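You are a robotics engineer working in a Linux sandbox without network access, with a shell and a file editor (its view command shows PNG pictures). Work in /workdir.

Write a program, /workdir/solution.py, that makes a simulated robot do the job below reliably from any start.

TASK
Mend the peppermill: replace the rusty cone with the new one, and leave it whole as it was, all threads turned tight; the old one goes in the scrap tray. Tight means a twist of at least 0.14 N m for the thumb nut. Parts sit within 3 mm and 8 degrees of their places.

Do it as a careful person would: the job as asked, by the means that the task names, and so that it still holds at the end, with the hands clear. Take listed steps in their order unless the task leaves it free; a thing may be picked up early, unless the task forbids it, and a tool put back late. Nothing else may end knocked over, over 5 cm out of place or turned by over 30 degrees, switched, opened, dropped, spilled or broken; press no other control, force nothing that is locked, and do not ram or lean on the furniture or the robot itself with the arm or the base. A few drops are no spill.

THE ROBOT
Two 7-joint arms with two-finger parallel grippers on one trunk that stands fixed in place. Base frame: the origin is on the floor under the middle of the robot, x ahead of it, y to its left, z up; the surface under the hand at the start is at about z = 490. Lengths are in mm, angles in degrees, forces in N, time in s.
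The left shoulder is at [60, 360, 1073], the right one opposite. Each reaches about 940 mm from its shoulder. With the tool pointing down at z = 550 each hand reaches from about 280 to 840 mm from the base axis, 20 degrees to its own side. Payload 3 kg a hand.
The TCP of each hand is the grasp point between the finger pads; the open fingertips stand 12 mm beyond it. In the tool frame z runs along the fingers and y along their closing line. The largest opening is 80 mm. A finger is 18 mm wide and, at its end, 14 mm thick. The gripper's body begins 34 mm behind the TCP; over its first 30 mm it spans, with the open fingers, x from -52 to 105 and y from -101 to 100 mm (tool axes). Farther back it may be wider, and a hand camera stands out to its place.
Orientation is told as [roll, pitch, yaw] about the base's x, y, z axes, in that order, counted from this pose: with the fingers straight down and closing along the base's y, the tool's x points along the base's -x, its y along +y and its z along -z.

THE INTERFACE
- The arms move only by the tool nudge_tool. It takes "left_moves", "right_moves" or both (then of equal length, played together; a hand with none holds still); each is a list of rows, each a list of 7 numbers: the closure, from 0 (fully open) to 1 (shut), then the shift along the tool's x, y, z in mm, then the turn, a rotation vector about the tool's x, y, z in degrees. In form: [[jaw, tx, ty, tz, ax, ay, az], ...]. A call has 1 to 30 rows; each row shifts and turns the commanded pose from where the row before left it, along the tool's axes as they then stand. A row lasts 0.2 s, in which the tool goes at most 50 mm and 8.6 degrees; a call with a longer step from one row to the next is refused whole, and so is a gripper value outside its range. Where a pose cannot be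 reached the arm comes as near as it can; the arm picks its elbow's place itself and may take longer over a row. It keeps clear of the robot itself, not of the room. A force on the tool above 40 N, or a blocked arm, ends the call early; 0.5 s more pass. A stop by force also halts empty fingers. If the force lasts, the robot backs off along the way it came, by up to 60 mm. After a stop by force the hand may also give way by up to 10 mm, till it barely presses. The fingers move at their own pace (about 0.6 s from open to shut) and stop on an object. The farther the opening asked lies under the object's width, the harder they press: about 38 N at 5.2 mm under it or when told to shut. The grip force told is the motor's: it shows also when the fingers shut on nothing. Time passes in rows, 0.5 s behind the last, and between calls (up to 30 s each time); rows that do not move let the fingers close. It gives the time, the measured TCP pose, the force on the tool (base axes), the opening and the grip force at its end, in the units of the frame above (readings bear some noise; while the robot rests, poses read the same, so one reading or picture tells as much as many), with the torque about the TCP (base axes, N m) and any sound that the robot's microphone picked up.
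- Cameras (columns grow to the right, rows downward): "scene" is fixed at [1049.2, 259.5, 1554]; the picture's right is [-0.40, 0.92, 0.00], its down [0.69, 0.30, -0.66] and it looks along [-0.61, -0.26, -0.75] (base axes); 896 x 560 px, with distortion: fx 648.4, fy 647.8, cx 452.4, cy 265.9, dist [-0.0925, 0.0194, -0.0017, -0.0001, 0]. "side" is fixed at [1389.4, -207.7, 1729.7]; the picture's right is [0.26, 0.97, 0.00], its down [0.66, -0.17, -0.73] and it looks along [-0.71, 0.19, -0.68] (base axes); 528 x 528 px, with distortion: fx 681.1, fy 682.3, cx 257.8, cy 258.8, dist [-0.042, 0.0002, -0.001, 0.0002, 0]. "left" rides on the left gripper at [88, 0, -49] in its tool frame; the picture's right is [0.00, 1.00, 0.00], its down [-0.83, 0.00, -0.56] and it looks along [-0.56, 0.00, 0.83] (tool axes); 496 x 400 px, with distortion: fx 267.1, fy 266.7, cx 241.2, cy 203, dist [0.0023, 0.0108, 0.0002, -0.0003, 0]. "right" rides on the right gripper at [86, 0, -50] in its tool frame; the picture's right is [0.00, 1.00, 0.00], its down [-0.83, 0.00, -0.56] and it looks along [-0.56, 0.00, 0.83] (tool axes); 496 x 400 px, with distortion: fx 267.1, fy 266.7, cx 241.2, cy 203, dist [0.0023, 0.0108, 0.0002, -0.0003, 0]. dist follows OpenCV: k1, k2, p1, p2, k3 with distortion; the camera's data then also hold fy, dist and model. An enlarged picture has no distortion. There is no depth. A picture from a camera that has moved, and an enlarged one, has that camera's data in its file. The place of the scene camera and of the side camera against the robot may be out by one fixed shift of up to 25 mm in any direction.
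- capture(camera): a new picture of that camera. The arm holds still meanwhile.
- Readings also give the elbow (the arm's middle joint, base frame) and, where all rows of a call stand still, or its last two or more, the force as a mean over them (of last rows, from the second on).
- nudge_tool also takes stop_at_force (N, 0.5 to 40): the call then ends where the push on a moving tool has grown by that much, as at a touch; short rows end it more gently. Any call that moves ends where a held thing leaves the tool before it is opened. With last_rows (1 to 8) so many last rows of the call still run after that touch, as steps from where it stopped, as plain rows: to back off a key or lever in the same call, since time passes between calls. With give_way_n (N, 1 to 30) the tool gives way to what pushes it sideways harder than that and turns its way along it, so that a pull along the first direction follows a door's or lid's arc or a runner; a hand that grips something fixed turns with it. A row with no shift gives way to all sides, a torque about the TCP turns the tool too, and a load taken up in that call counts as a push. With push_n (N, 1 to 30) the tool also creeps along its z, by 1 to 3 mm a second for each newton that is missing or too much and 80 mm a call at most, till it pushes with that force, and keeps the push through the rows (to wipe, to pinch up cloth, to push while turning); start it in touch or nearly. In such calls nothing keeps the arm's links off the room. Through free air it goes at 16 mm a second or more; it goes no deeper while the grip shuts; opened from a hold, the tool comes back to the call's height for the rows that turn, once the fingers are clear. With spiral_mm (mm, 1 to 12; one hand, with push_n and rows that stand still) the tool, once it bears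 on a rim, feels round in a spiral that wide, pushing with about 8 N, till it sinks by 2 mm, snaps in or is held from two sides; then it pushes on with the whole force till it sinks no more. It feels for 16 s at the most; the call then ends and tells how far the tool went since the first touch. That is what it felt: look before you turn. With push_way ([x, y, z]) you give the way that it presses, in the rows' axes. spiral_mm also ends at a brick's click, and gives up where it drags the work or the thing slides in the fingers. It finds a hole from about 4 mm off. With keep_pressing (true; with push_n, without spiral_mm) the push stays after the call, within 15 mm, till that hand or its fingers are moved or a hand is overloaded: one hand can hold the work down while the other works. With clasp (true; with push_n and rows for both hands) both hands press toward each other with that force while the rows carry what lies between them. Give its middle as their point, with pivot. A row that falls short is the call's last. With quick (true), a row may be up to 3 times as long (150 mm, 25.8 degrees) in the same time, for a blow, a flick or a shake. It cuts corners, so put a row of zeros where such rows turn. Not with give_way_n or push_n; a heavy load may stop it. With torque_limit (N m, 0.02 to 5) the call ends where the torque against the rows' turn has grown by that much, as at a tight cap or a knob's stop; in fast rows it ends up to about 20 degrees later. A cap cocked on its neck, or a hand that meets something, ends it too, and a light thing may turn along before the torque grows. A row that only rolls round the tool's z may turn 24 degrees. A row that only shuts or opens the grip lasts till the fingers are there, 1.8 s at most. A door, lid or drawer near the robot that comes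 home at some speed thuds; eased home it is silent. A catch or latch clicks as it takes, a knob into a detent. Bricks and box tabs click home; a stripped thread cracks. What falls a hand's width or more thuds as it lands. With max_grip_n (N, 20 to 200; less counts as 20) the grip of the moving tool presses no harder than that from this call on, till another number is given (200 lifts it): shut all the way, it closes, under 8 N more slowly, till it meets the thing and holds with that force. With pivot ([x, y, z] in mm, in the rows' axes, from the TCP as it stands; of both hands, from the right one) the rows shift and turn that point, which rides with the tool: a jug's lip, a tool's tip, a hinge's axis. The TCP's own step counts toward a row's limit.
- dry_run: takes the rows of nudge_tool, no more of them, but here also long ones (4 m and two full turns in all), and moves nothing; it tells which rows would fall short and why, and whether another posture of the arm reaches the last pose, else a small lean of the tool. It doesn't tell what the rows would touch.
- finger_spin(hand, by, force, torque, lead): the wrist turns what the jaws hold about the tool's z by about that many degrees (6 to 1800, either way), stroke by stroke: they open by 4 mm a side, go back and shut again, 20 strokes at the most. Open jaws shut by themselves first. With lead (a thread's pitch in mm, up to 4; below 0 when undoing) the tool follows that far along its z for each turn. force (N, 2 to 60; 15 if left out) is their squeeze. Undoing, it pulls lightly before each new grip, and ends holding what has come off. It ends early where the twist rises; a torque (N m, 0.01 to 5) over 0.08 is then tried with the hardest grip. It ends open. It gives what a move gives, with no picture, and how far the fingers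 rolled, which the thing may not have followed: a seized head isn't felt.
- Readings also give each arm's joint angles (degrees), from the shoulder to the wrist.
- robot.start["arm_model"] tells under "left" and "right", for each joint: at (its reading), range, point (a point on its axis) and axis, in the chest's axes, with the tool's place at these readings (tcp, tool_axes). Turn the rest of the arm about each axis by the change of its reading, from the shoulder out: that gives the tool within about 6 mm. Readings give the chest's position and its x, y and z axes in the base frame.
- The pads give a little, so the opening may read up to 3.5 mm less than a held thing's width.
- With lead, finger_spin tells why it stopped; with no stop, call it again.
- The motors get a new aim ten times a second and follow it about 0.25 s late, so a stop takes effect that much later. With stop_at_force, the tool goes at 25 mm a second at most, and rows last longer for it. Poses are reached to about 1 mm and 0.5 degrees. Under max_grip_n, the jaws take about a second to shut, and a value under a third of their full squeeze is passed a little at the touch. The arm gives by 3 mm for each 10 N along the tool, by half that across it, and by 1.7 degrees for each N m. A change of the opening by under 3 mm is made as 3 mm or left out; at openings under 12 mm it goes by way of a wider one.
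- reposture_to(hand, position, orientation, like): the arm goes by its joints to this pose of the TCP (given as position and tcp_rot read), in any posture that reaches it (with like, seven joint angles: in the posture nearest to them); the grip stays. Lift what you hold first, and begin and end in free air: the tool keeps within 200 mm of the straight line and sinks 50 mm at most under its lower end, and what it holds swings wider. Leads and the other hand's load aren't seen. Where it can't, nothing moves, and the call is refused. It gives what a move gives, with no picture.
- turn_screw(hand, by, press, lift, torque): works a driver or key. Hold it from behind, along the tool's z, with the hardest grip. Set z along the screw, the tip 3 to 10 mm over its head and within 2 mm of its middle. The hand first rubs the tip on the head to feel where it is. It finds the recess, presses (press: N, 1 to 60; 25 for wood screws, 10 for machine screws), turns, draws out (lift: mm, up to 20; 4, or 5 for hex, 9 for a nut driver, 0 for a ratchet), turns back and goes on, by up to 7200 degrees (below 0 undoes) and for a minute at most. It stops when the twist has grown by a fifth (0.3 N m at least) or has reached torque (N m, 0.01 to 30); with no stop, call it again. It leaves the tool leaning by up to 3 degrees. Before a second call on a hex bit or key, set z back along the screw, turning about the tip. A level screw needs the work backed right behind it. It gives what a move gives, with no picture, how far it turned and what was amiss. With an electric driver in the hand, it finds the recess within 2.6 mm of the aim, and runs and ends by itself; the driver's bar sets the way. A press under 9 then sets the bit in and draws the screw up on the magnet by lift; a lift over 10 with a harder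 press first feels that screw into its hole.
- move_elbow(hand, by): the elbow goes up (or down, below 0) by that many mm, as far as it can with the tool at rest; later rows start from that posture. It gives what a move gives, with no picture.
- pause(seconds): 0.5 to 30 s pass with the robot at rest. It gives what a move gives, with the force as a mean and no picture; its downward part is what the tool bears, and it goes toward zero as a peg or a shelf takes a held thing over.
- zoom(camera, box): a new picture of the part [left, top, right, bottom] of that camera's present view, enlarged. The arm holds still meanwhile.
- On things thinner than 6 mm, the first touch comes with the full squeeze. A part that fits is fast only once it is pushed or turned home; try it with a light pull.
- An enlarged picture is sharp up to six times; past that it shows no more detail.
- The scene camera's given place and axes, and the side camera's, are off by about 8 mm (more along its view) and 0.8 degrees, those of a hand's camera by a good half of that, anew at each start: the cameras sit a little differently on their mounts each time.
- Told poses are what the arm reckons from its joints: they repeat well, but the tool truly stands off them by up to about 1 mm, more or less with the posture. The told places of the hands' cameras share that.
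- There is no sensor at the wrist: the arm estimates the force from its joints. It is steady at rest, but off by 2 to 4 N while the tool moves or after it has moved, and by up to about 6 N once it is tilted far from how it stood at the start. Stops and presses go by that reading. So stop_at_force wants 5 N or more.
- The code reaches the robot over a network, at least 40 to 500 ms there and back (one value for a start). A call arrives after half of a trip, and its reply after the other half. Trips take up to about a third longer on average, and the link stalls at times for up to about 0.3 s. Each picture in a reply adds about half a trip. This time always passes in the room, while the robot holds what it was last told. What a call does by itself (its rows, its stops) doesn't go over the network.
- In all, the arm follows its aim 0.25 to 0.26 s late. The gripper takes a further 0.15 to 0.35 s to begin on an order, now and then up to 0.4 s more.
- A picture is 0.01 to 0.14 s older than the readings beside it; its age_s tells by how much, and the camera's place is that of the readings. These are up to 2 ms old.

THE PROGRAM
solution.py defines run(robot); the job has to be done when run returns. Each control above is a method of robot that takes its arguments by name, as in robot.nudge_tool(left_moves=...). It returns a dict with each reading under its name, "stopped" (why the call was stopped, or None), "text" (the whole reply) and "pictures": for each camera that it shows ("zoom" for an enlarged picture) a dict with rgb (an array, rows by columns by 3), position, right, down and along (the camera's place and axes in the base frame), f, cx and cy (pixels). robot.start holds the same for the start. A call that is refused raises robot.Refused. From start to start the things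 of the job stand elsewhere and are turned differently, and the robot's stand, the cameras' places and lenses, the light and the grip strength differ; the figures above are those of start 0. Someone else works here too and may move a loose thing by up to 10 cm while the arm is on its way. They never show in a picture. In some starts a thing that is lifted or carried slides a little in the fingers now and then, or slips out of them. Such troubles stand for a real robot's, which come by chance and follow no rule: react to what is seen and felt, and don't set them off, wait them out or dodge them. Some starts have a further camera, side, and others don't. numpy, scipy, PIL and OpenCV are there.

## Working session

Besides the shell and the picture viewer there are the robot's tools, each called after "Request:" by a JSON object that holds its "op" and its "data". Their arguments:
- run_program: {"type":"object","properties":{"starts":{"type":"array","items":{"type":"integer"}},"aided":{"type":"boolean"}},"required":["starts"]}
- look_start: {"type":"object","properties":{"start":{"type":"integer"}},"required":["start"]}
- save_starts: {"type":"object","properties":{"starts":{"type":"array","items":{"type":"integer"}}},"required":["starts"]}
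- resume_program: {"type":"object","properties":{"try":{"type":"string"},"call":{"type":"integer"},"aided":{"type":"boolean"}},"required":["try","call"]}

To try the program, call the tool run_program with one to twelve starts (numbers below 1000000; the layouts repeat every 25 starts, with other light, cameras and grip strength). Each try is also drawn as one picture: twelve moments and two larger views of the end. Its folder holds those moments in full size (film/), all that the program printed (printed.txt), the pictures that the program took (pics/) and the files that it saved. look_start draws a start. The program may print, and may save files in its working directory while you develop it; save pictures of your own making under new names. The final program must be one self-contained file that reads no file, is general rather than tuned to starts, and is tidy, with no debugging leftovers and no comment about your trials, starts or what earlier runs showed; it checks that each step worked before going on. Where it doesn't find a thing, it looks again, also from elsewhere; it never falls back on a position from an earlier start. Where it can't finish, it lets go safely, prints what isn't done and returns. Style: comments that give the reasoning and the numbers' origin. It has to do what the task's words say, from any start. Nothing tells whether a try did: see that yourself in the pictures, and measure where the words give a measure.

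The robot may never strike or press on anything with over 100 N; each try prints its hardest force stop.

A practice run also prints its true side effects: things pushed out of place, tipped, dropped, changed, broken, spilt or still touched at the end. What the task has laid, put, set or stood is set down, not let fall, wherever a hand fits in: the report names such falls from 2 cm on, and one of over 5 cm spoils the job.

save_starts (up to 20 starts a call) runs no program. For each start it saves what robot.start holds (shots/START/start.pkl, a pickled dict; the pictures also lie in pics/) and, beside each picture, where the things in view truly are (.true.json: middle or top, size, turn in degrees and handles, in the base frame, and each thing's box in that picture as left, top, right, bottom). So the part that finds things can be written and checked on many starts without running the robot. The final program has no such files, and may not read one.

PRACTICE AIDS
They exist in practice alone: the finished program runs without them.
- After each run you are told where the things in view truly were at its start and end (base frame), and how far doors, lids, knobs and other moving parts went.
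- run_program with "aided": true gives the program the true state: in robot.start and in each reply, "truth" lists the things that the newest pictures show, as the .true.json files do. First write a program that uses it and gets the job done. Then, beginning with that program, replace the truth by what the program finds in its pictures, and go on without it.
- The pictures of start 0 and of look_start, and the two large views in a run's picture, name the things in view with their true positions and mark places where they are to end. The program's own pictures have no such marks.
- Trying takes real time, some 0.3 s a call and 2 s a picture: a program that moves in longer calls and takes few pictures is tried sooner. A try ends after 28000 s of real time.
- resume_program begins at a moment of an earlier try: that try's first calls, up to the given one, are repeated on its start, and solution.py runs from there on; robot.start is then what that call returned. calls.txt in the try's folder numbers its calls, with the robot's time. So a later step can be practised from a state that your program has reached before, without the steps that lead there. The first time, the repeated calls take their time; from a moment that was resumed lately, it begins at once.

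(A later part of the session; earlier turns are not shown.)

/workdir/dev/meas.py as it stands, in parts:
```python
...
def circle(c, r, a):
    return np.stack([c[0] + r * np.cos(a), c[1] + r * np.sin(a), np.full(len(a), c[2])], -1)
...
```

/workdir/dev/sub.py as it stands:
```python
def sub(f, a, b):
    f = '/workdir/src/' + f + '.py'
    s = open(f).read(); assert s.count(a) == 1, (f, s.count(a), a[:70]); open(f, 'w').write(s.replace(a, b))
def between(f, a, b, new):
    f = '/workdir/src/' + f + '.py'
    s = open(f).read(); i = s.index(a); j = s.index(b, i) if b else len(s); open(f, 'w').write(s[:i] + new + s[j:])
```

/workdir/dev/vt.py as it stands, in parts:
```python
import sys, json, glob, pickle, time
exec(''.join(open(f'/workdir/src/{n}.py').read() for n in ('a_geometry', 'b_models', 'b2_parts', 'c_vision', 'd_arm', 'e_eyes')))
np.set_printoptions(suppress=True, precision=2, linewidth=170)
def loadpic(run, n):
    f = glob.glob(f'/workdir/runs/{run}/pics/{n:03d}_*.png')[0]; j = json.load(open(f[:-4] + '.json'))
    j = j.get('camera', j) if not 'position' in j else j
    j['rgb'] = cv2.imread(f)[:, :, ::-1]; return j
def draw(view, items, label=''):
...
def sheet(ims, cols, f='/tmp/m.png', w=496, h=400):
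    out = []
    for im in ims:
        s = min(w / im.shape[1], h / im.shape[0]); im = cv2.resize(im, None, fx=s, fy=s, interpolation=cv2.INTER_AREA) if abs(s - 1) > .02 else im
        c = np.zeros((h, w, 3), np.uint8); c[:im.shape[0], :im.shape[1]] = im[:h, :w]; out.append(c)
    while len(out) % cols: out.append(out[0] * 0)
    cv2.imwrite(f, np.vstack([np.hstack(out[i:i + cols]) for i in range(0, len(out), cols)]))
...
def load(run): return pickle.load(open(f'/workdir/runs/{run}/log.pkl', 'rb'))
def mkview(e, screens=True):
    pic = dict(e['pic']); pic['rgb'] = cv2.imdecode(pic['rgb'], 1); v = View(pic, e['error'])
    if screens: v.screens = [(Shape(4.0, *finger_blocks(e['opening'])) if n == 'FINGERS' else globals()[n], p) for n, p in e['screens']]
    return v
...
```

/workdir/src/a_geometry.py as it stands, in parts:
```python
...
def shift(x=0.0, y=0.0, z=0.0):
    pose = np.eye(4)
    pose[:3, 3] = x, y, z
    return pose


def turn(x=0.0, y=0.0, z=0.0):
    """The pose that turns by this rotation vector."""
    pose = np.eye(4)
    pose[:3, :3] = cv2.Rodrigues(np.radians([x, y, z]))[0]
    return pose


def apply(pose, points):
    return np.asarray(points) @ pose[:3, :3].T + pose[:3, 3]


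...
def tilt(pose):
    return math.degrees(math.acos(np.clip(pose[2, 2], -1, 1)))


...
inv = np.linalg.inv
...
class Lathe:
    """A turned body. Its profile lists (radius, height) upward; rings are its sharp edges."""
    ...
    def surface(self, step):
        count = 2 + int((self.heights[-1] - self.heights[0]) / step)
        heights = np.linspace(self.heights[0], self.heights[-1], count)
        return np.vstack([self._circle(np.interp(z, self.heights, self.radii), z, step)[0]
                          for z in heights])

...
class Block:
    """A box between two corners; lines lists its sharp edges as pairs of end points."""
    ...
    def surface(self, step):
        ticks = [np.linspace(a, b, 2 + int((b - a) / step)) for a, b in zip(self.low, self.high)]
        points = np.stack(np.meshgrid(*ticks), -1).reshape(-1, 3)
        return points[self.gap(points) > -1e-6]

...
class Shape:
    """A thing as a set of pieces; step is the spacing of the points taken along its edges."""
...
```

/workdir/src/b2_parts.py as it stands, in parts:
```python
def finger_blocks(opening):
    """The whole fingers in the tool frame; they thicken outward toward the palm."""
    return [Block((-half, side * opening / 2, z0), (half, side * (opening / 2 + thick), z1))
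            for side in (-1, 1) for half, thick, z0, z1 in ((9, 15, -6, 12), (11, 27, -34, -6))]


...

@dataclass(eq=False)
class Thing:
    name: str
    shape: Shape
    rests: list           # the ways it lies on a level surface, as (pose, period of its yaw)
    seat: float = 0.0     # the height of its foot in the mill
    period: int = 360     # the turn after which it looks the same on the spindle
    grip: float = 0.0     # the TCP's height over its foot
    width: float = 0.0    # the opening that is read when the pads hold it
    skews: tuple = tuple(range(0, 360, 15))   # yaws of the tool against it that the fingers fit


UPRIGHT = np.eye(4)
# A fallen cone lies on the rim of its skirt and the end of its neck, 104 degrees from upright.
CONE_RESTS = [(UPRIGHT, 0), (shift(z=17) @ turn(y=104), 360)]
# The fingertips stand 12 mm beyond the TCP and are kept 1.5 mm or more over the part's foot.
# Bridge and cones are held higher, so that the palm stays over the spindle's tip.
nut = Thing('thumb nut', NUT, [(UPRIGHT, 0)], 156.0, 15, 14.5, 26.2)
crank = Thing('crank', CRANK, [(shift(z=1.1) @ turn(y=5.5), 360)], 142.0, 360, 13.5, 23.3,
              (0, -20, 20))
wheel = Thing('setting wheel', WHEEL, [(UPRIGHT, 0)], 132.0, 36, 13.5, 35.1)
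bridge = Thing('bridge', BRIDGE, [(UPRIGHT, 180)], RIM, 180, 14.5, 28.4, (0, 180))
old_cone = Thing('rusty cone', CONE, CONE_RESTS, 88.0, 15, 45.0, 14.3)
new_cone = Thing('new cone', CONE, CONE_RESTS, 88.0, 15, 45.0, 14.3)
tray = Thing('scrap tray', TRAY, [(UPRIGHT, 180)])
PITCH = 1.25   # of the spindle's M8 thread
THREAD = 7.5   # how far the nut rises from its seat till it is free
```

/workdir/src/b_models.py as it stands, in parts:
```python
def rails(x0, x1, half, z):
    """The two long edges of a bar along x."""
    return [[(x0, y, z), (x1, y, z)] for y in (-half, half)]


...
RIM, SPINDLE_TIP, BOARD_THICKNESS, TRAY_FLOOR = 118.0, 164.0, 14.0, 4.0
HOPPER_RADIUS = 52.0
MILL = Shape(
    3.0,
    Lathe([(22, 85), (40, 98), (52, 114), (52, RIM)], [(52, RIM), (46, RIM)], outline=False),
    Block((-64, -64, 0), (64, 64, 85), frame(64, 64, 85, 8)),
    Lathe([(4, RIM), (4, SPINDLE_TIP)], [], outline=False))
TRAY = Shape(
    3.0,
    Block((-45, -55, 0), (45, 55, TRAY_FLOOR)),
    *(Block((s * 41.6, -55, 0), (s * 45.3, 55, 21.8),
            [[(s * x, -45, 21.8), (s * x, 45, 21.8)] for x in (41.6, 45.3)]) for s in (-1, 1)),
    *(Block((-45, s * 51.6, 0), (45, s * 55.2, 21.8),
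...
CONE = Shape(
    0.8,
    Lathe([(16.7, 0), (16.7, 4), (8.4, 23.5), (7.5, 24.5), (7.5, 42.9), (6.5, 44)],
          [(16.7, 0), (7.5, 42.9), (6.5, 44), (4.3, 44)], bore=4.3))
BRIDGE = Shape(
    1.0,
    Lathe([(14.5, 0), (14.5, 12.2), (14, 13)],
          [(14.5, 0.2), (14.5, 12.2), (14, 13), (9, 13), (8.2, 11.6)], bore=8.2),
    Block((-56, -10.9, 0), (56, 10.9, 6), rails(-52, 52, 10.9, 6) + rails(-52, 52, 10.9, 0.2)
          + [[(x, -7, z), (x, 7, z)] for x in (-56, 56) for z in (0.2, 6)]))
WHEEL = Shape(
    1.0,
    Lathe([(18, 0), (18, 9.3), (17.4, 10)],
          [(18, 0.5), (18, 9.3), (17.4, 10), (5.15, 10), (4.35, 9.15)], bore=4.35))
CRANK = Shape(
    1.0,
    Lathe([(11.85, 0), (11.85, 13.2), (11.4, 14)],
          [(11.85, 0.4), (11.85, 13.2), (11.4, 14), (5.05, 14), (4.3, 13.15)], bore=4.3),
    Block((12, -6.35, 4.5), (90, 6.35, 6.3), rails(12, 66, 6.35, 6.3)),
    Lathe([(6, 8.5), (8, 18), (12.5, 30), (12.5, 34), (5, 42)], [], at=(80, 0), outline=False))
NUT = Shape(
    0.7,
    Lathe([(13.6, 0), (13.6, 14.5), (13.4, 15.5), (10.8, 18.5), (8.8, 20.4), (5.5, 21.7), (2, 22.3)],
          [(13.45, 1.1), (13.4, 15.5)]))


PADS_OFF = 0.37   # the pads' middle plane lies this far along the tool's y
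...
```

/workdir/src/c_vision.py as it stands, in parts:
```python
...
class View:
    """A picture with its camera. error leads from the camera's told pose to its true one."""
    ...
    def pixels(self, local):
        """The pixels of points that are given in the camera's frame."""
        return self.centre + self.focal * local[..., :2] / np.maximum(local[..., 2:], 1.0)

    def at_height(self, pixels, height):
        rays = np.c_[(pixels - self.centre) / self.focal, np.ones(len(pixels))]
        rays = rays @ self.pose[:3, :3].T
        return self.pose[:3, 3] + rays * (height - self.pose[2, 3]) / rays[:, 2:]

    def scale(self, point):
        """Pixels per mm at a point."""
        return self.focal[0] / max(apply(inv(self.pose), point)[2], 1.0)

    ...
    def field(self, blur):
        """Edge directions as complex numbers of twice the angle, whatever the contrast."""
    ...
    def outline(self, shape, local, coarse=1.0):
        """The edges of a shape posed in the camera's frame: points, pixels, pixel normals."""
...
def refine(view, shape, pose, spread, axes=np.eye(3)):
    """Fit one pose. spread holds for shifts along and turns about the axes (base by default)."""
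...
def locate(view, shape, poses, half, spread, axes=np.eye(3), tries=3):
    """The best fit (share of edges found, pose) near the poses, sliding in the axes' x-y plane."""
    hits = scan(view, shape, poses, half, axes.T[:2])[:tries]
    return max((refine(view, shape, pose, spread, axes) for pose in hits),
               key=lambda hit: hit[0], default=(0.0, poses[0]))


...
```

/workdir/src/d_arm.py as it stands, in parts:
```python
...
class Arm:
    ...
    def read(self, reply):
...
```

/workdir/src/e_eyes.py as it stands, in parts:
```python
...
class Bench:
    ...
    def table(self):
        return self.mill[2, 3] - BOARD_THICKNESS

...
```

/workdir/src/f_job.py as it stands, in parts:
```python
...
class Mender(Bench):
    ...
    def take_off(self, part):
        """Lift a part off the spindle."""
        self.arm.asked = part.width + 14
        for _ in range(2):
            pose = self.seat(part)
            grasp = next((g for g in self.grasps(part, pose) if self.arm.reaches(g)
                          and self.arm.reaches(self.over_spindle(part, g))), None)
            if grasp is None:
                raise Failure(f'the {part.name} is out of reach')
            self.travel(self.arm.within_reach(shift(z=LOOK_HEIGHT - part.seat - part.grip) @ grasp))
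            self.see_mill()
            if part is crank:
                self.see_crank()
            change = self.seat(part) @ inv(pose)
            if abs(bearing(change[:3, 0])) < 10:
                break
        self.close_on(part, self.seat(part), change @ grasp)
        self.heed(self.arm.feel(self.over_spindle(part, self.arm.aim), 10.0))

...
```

View /workdir/runs/015_start10/film.png

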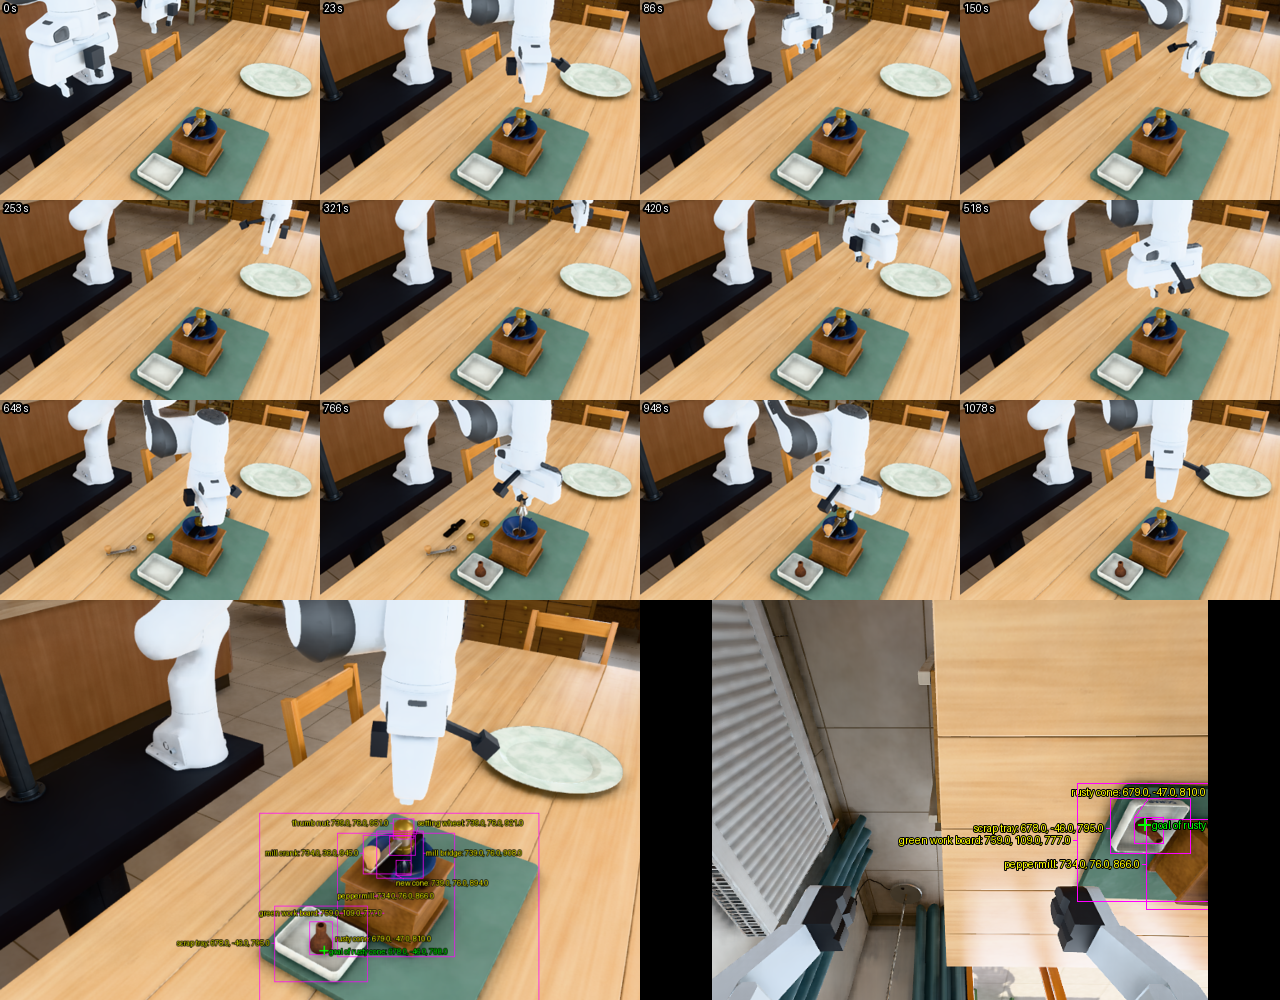

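```bash
cd /workdir; cat > /tmp/a.py <<'E'
exec(open('/workdir/dev/vt.py').read())
ims=[]
for run in ('015_start8','015_start10'):
    L=load(run)
    for sh in ('WHEEL','CRANK','BRIDGE'):
        e=[e for e in L if e['tag']=='see_close' and e['shape']==sh][0]
        v=mkview(e); ims.append(draw(v,[(globals()[sh],e['pose'])] if run[-1]=='8' else [],'%d %.2f'%(e['call'],e['share'])))
sheet(ims,3)
L=load('012_start0'); print([(e['tag'],e['shape'],e['call']) for e in L if e['shape']=='CRANK'])
E
python3 /tmp/a.py; cat dev/t5.py | head -50
```

```text
[('onmill', 'CRANK', 120), ('hand', 'CRANK', 124), ('hand', 'CRANK', 126), ('multi', 'CRANK', 131), ('multi', 'CRANK', 133), ('multi', 'CRANK', 135), ('multi', 'CRANK', 137)]
exec(open('/workdir/dev/vt.py').read())
from scipy.optimize import least_squares
P0 = pickle.load(open('/tmp/poses.pkl', 'rb'))
def mk(name, q):
    if name == 'NUT': return Shape(.7, Lathe([(q[0], 0), (q[0], 14), (q[2], 15), (q[3], 18), (q[4], 20), (q[5], 21.3), (2, 22)], [(q[1], q[6]), (q[2], 15)]))
    if name == 'MILL': return Shape(3., Lathe([(22, 84), (40, 98), (q[0], q[1]), (q[0], RIM)], [(q[0], RIM), (q[0], q[1]), (q[2], RIM)], outline=False),
        Block((-q[3], -q[4], 0), (q[3], q[4], q[5]), frame(q[3], q[4], q[5], 8)), Lathe([(4, RIM), (4, SPINDLE_TIP)], [], outline=False))
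    if name == 'TRAY': return Shape(3.0, Block((-45, -55, 0), (45, 55, TRAY_FLOOR)),
        *(Block((s * q[0], -55, 0), (s * q[1], 55, q[4]), [[(s * x, -45, q[4]), (s * x, 45, q[4])] for x in (q[0], q[1])]) for s in (-1, 1)),
        *(Block((-45, s * q[2], 0), (45, s * q[3], q[4]), [[(-35, s * y, q[4]), (35, s * y, q[4])] for y in (q[2], q[3])]) for s in (-1, 1)))
Q0 = dict(NUT=[13.7, 13.45, 13.45, 11.2, 8.5, 5.5, .6], MILL=[52, 114, 47, 64, 64, 82], TRAY=[42, 45, 52, 55, 22])
ims = []
for name in sys.argv[1:]:
    q = np.array(Q0[name], float); items = []
    for k, run in enumerate(('012_start0', '012_start3')):
        L = load(run); E = [e for e in L if e['tag'] == 'multi' and e['shape'] == name]
        if name == 'CONE': E = E[4:]
        if name == 'MILL': items += [[mkview(e), shift(*e['pose'][:3, 3]) @ turn(z=(22, 35)[k]), [2, 2, .3, .1, .1, 2], e] for e in L if e['tag'] == 'bare']
        items += [[mkview(e), shift(z=.7) @ P0[name][k] if name == 'NUT' else e['pose'] @ turn(z=90 if name == 'TRAY' else 0), [2, 2, .3, .2, .2, 2], e] for e in E]
        for I in items: I[0].screens = I[0].screens[:1]
        if name == 'NUT': items += [[mkview(e), shift(z=1.4) @ e['pose'], [2, 2, 1, 1.5, 1.5, 3], e] for e in L if e['tag'] == 'hand' and e['shape'] == name]
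    for it in range(7):
        sh = mk(name, q); J = []; r = []; S = []
        for I in items:
            v, p, sp, e = I
            if it == 0: p = I[1] = shift(*locate(v, sh, [p], 3, sp)[1][:2, 3], p[2, 3]) @ shift(*-p[:3, 3]) @ p
            s, pp = refine(v, sh, p, sp); S.append(s); T = inv(v.pose) @ pp; sc = v.scale(pp[:3, 3])
            P, uv, n = v.outline(sh, T); off, w = v.edges_near(uv, n, max(2, (1.5 if it < 3 else .5) * sc))
            # shape slopes: nearest point of the perturbed model
            from scipy.spatial import cKDTree
            cols = []
            for j in range(len(q)):
                q2 = q.copy(); q2[j] += .03; P2, _ = mk(name, q2).edges(inv(T)[:3, 3], .25); d, i = cKDTree(P2).query(P)
                P1, _ = sh.edges(inv(T)[:3, 3], .25); d1, i1 = cKDTree(P1).query(P)
                c = ((v.pixels(apply(T, P2[i])) - v.pixels(apply(T, P1[i1]))) * n).sum(1) / .03 / sc
                cols.append(np.where((d < .4) & (d1 < .4) & (abs(c) < 2), c, 0))
            A = np.array(cols).T
            B = np.array([((v.pixels(apply(inv(v.pose) @ varied(pp, d), P)) - uv) * n).sum(1) / .01 / sc for d in .01 * np.eye(6)]).T
            W = np.sqrt(w / (1 + (off / sc / (.4 if it < 3 else .15)) ** 2) * 25 / len(P)) / .15
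            x0 = np.r_[0, 0, pp[2, 3] - p[2, 3], 0, 0, 0]
            A = np.vstack([A * W[:, None], np.zeros((6, len(q)))]); B = np.vstack([B * W[:, None], np.diag(1 / np.array(sp))]); y = np.r_[off / sc * W, -x0 / sp]
            N = np.eye(len(y)) - B @ np.linalg.pinv(B); J.append(N @ A); r.append(N @ y); I[3]['fit'] = pp
        q = q + 1.3 * np.linalg.lstsq(np.vstack(J + [np.eye(len(q)) * 2]), np.concatenate(r + [np.zeros(len(q))]), rcond=None)[0]
    print(name, q, np.round(S, 2)); print('   dz', np.round([I[3]['fit'][2, 3] - I[1][2, 3] for I in items], 1), 'z', np.round([I[3]['fit'][2, 3] for I in items if I[3]['tag'] == 'multi'], 1))
    for k in (0, 2, 5): v, p, sp, e = items[k]; ims.append(draw(v, [(sh, e['fit'])], name))
sheet(ims, 3, f='/tmp/m%s.png' % sys.argv[1])
```

View /tmp/m.png

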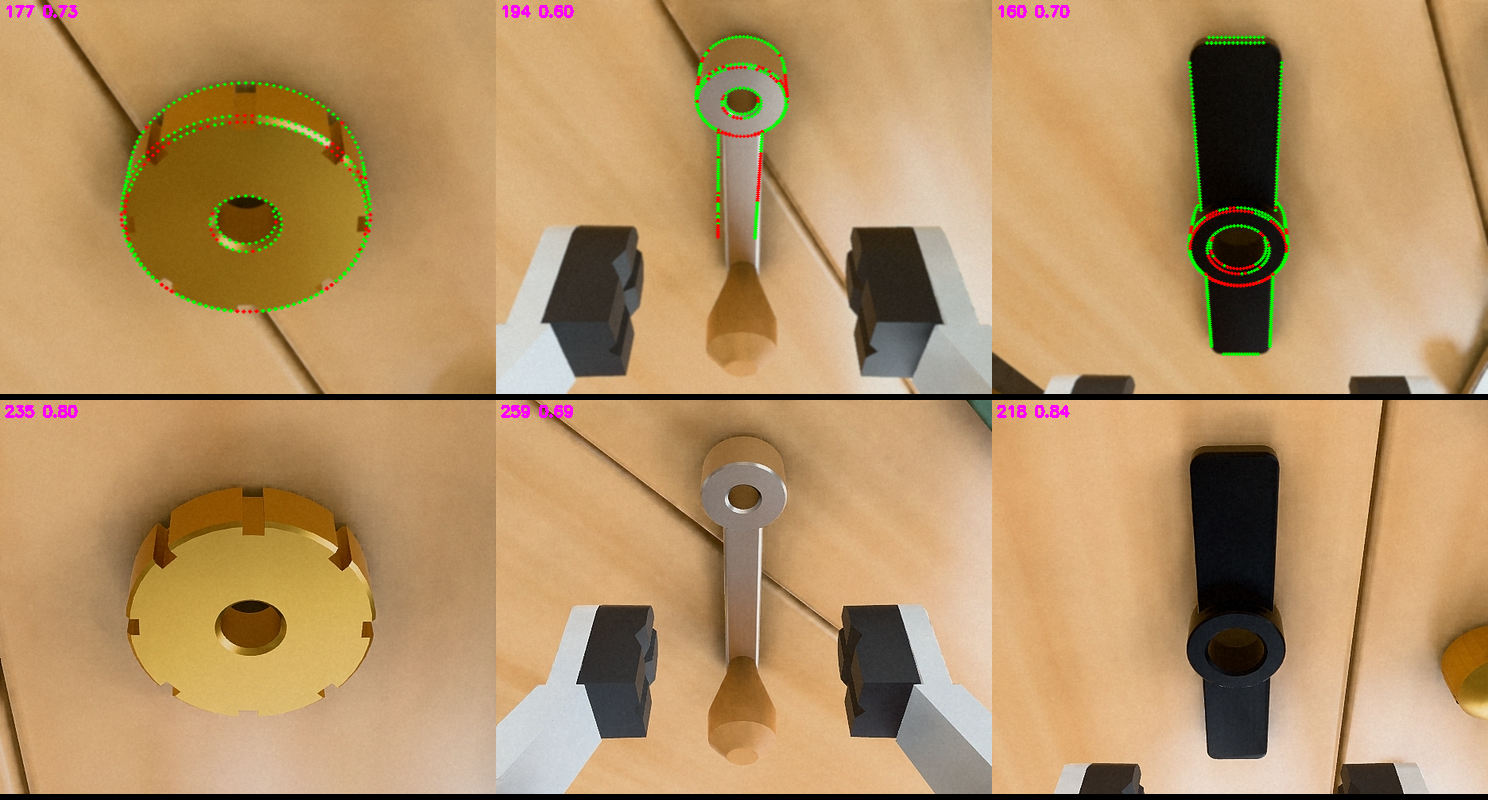

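```bash
cd /workdir; cat > /tmp/a.py <<'E'
exec(open('/workdir/dev/vt.py').read())
from scipy.optimize import minimize
V=[]
for run in ('012_start0','012_start3'):
    for e in load(run):
        if e['shape']=='CRANK' and e['tag'] in('multi',):
            v=mkview(e); v.screens=[]; s,p=locate(v,CRANK,[e['pose']@turn(z=a) for a in (-4,-2,0,2,4)],3,[2,2,.7,2,2,3]); V.append((v,p,s))
for run in ('015_start8','015_start10','015_start0'):
    for e in load(run):
        if e['shape']=='CRANK' and e['tag'] in('see_yaw',): v=mkview(e); V.append((v,e['pose'],e['share']))
print([round(s,2) for _,_,s in V], [round(tilt(p),1) for _,p,_ in V])
def mk(q): return Shape(1.0, Lathe([(q[1],6.3),(q[2],q[3]),(q[4],q[5]),(q[6],q[7])],[(q[2],q[3]),(q[6],q[7])],at=(q[0],0)))
q=np.array([80,4.5,12.5,30,11,37,5.5,42.])
ims=[]
for v,p,s in V[:12]:
    im=draw(v,[(mk(q),p)]); c=v.pixels(apply(inv(v.pose)@p,[80,0,25])); r=int(v.scale(apply(p,[80,0,25]))*35)
    im=cv2.getRectSubPix(im,(2*r,2*r),tuple(c.tolist())); ims.append(im)
sheet(ims,4,w=370,h=370)
E
python3 /tmp/a.py
```

```text
[0.85, 0.85, 0.9, 0.83, 0.9, 0.83, 0.86, 0.81, 0.66, 0.58, 0.76, 0.63, 0.77, 0.87, 0.67] [2.3, 2.5, 2.4, 2.0, 2.2, 2.1, 1.4, 2.6, 2.1, 2.7, 6.1, 3.2, 2.7, 7.3, 3.3]
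```

View /tmp/m.png

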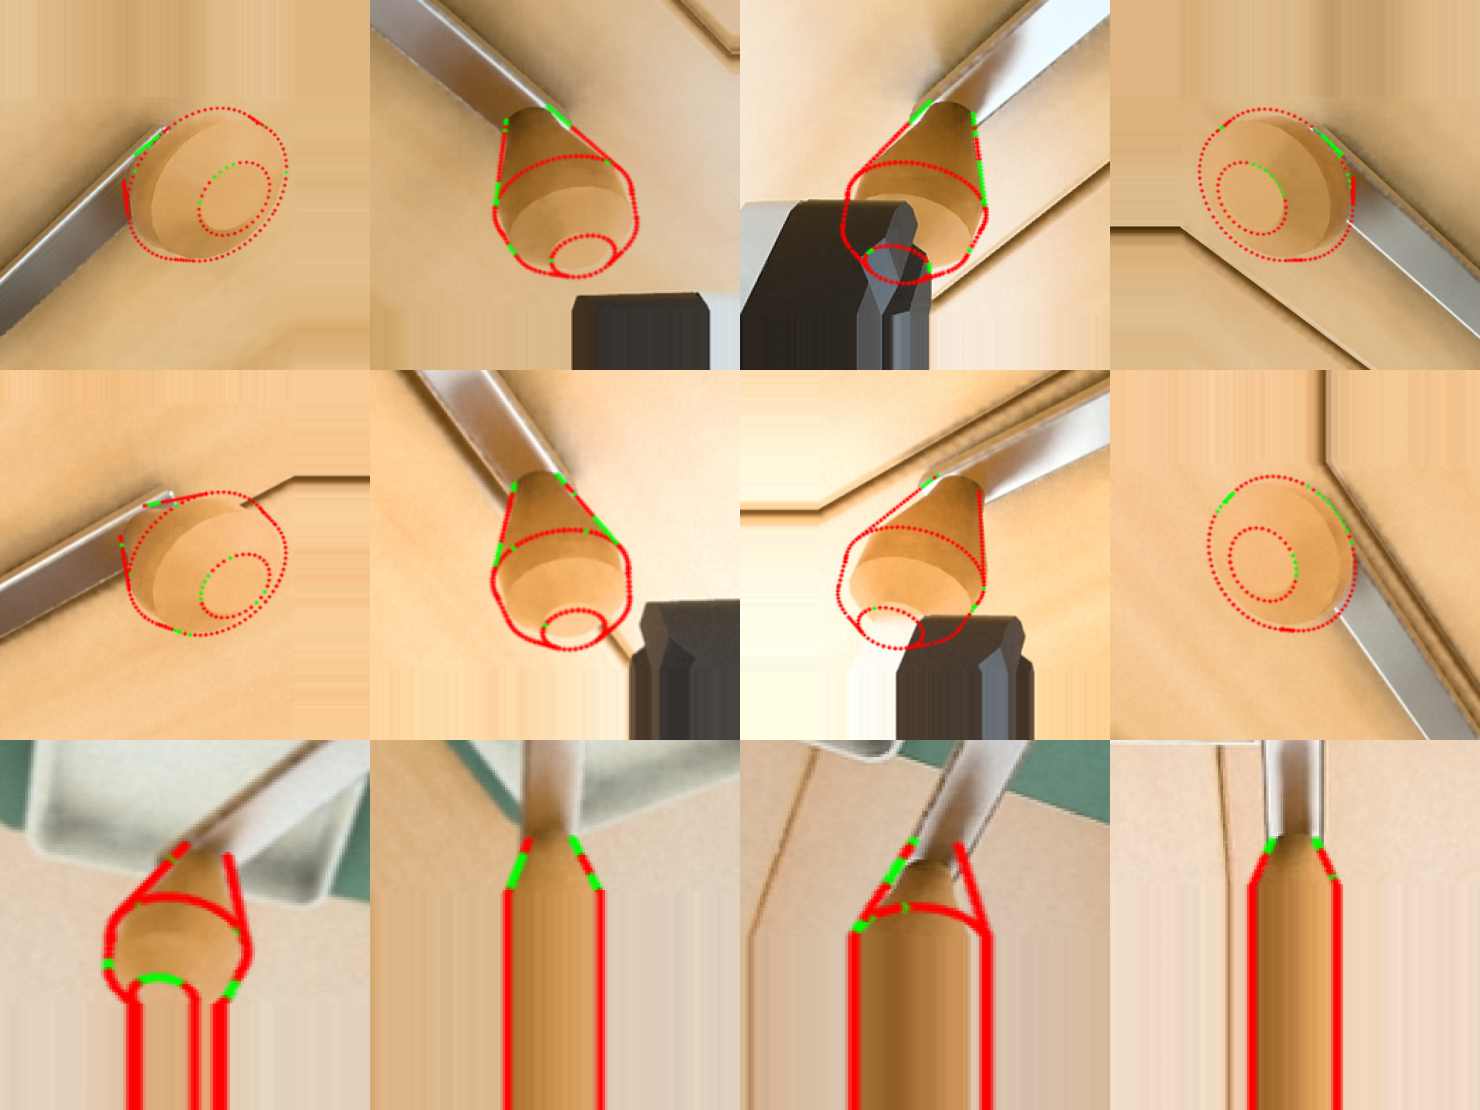

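```bash
cd /workdir; cat > /tmp/a.py <<'E'
exec(open('/workdir/dev/vt.py').read())
V=[]
for run in ('012_start0','012_start3'):
    for e in load(run):
        if e['shape']=='CRANK' and e['tag'] in('multi',):
            v=mkview(e); v.screens=v.screens[:1]; s,p=locate(v,CRANK,[e['pose']@turn(z=a) for a in (-4,-2,0,2,4)],3,[2,2,.7,2,2,3]); V.append([v,p,s])
def knob(q): return Lathe([(q[1],6.3),(q[2],q[3]),(q[4],q[5]),(q[6],q[7])],[(q[4],q[5]),(q[6],q[7])],at=(q[0],0))
def full(q): return Shape(1.0,*CRANK.pieces[:2],knob(q))
q=np.array([80,5,11.5,27,10.5,35.5,5,41.])
def score(q,b):
    sh=Shape(1.0,knob(q)); t=0
    for v,p,_ in V:
        sc=v.screens; v.screens=[]; P,uv,n=v.outline(sh,inv(v.pose)@p); v.screens=sc
        f=v.field(b); z=map_coordinates(f.real,[uv[:,1]+1,uv[:,0]+1],order=1)+1j*map_coordinates(f.imag,[uv[:,1]+1,uv[:,0]+1],order=1)
        t+=np.mean((z*(n[:,0]-1j*n[:,1])**2).real)
    return t/len(V)
for b,step in ((2.5,.7),(2.0,.5),(1.5,.3),(1.0,.2),(1.0,.1)):
    for I in V: I[2],I[1]=refine(I[0],full(q),I[1],[1,1,.7,2,2,2])
    best=score(q,b)
    for it in range(4):
        for j in range(len(q)):
            for d in (step,-step):
                q2=q.copy(); q2[j]+=d; s=score(q2,b)
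                if s>best: best,q=s,q2
    print(q,best,[round(s,2) for _,_,s in V],[round(tilt(p),1) for _,p,_ in V],[round(p[2,3],1) for _,p,_ in V])
ims=[]
for v,p,s in V[:4]:
    im=draw(v,[(full(q),p)]); c=v.pixels(apply(inv(v.pose)@p,[80,0,25])); r=int(v.scale(apply(p,[80,0,25]))*35)
    im=cv2.getRectSubPix(im,(2*r,2*r),tuple(c.tolist())); ims.append(im)
sheet(ims,4,w=300,h=300)
E
python3 /tmp/a.py
```

```text
[80.   3.6 10.8 26.3 10.5 35.5  5.  41. ] 0.2058813673670247 [0.73, 0.77, 0.81, 0.74, 0.71, 0.72, 0.77, 0.69] [1.3, 3.1, 2.8, 1.2, 1.6, 3.1, 2.4, 2.3] [np.float64(771.1), np.float64(771.1), np.float64(770.3), np.float64(770.8), np.float64(770.8), np.float64(771.1), np.float64(770.9), np.float64(770.7)]
[80.   3.6 10.8 26.3 10.5 35.5  5.  41. ] 0.24377347923914497 [0.76, 0.79, 0.84, 0.77, 0.74, 0.75, 0.79, 0.65] [1.2, 3.1, 2.9, 1.1, 1.9, 3.1, 2.8, 1.6] [np.float64(771.1), np.float64(771.2), np.float64(770.4), np.float64(770.9), np.float64(770.7), np.float64(771.2), np.float64(771.2), np.float64(771.2)]
[80.   3.6 10.8 26.6 10.8 35.5  4.7 40.7] 0.29582402677264946 [0.76, 0.79, 0.83, 0.78, 0.74, 0.75, 0.8, 0.68] [1.2, 3.2, 3.0, 1.0, 2.1, 3.2, 2.9, 1.2] [np.float64(771.1), np.float64(771.3), np.float64(770.6), np.float64(770.9), np.float64(770.7), np.float64(771.3), np.float64(771.3), np.float64(771.6)]
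[80.   3.6 11.  26.8 10.8 35.5  4.9 40.7] 0.37931800033825164 [0.79, 0.83, 0.86, 0.8, 0.8, 0.81, 0.84, 0.74] [1.9, 3.1, 3.0, 1.7, 2.2, 3.0, 2.9, 1.7] [np.float64(771.0), np.float64(771.5), np.float64(770.8), np.float64(770.7), np.float64(770.7), np.float64(771.4), np.float64(771.5), np.float64(771.2)]
[80.   3.5 11.1 27.  10.8 35.5  4.9 40.6] 0.38535996171537984 [0.8, 0.86, 0.87, 0.82, 0.8, 0.82, 0.84, 0.75] [2.1, 3.1, 3.0, 2.0, 2.4, 3.1, 2.9, 2.0] [np.float64(771.0), np.float64(771.6), np.float64(770.9), np.float64(770.8), np.float64(770.8), np.float64(771.5), np.float64(771.6), np.float64(771.1)]
```

View /tmp/m.png

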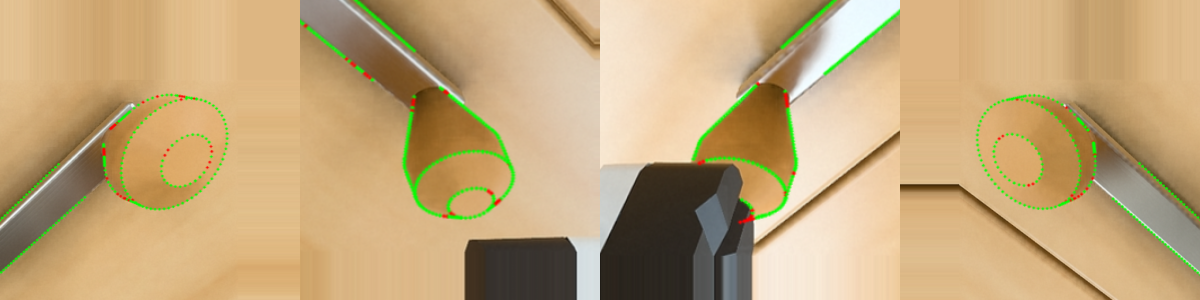

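```bash
cd /workdir; python3 - <<'E'
exec(open('/workdir/dev/sub.py').read())
sub('b_models', '''    Block((12, -6.35, 4.5), (90, 6.35, 6.3), rails(12, 66, 6.35, 6.3)),
    Lathe([(6, 8.5), (8, 18), (12.5, 30), (12.5, 34), (5, 42)], [], at=(80, 0), outline=False))''',
'''    Block((12, -6.35, 3.0), (86, 6.35, 6.3), rails(12, 76, 6.35, 6.3)),
    Lathe([(3.5, 6.3), (11.1, 27), (10.8, 35.5), (4.9, 40.6)], [(10.8, 35.5), (4.9, 40.6)],
          at=(KNOB, 0)))''')
sub('b_models', "HOPPER_RADIUS = 52.0\n", "HOPPER_RADIUS, KNOB = 52.0, 80.0\n")
sub('b_models', '''    Lathe([(13.6, 0), (13.6, 14.5), (13.4, 15.5), (10.8, 18.5), (8.8, 20.4), (5.5, 21.7), (2, 22.3)],
          [(13.45, 1.1), (13.4, 15.5)]))

''', '''    Lathe([(13.6, 0), (13.6, 14.5), (13.4, 15.5), (10.8, 18.5), (8.8, 20.4), (5.5, 21.7),
           (2, 22.3)], [(5.1, 0), (13.45, 1.1), (13.4, 15.5)]))
''')
between('b2_parts', '@dataclass', None, '''@dataclass(eq=False)
class Thing:
    name: str
    shape: Shape
    rests: list           # the ways it lies on a level surface, as (pose, period of its yaw)
    seat: float = 0.0     # the height of its foot in the mill
    period: int = 360     # the turn after which it looks the same on the spindle
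    grip: float = 0.0     # the TCP's height over its foot
    width: float = 0.0    # the opening that is read when the pads hold it
    skews: tuple = tuple(range(0, 360, 15))   # yaws of the tool against it that the fingers fit
    handle: tuple = (0, 0, 0)   # where it is held when it has fallen over


UPRIGHT = np.eye(4)
# A fallen cone lies on the rim of its skirt and the end of its neck, 104 degrees from upright.
CONE_RESTS = [(UPRIGHT, 0), (shift(z=17) @ turn(y=104), 360)]
NUT_RESTS = [(UPRIGHT, 0), (shift(z=22.3) @ turn(x=180), 0), (shift(z=13.6) @ turn(y=90), 360)]
CRANK_RESTS = [(shift(z=0.8) @ turn(y=2.5), 360),
               *((shift(z=11.85) @ turn(x=roll), 360) for roll in (85, -85))]
# The wheel is the same on both faces.
WHEEL_RESTS = [(UPRIGHT, 0), (shift(z=18) @ turn(y=90), 180)]
BRIDGE_RESTS = [(UPRIGHT, 180), (shift(z=13) @ turn(x=180), 180)]

# The fingertips stand 12 mm beyond the TCP and are kept 1.5 mm or more over the part's foot.
# Bridge and cones are held higher, so that the palm stays over the spindle's tip.
nut = Thing('thumb nut', NUT, NUT_RESTS, 156.0, 15, 14.5, 26.2, handle=(0, 0, 8))
crank = Thing('crank', CRANK, CRANK_RESTS, 142.0, 360, 13.5, 22.8, (0, -20, 20), (KNOB, 0, 31))
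wheel = Thing('setting wheel', WHEEL, WHEEL_RESTS, 132.0, 45, 13.5, 35.1, handle=(0, 0, 5))
bridge = Thing('bridge', BRIDGE, BRIDGE_RESTS, RIM, 180, 14.5, 27.8, (0, 180))
old_cone = Thing('rusty cone', CONE, CONE_RESTS, 88.0, 15, 45.0, 14.3, handle=(0, 0, 39))
new_cone = Thing('new cone', CONE, CONE_RESTS, 88.0, 15, 45.0, 14.3, handle=(0, 0, 39))
tray = Thing('scrap tray', TRAY, [(UPRIGHT, 180)])
PITCH = 1.25   # of the spindle's M8 thread
THREAD = 7.5   # how far the nut rises from its seat till it is free
''')
open('/workdir/src/c_vision.py','a').write('''

def oddities(view, size, height):
    """Points at a height where something unknown stands out from the ground around it."""
    scale = view.focal[0] / (view.pose[2, 3] - height)
    ground = cv2.medianBlur(view.rgb, min(2 * int(1.75 * size * scale) + 1, 255))
    odd = np.abs(np.log((view.rgb + 12.0) / (ground + 12.0))).max(axis=2).astype(np.float32)
    known = np.zeros(odd.shape, np.uint8)
    for shape, pose in view.screens:
        for piece in shape.pieces:
            pixels = view.pixels(apply(inv(view.pose) @ pose, piece.surface(8.0)))
            cv2.fillConvexPoly(known, cv2.convexHull(pixels.clip(-9999, 9999).astype(np.int32)), 1)
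    odd[cv2.dilate(known, np.ones((7, 7))) > 0] = 0
    # The opening takes out what is as thin as a groove in the table.
    odd = cv2.GaussianBlur(cv2.morphologyEx(odd, cv2.MORPH_OPEN, np.ones((3, 3))), (0, 0), 5 * scale)
    window = np.ones((1 + 2 * int(min(size, 30) * scale),) * 2)
    rows, columns = np.nonzero((odd == cv2.dilate(odd, window)) & (odd > 0.08))
    return view.at_height(np.c_[columns, rows], height), odd[rows, columns]
''')
E
cat > /tmp/a.py <<'E'
exec(open('/workdir/dev/vt.py').read())
ims=[]
for run in ('015_start0','015_start8','015_start10'):
    L=load(run); e=[e for e in L if e['tag']=='see_mill'][0]
    f=sorted(glob.glob(f'runs/{run}/pics/*_left.png'))[-1]
    v=View(loadpic(run,int(f.split('/')[-1][:3])),e['error'])
    mount=inv(e['tool'])@View(dict(e['pic'],rgb=v.rgb)).told
    v.screens=[(Shape(4.,*finger_blocks(40)),v.told@inv(mount)),(MILL,e['pose']),(NUT,e['pose']@shift(z=156))]
    for size in (27.6,72):
        t=time.time(); P,w=oddities(v,size,792); im=v.rgb[:,:,::-1].copy()
        for p,k in zip(P,w):
            u=v.pixels(apply(inv(v.pose),p)).astype(int); cv2.circle(im,tuple(u.tolist()),5,(0,0,255),1); cv2.putText(im,'%.2f'%k,(int(u[0])+5,int(u[1])),0,.4,(255,0,255),1)
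        ims.append(im); print(len(P),time.time()-t)
sheet(ims[::2]+ims[1::2],3)
E
python3 /tmp/a.py
```

```text
53 0.03292560577392578
36 0.029215097427368164
57 0.024648427963256836
38 0.026659011840820312
54 0.024936199188232422
40 0.026373863220214844
```

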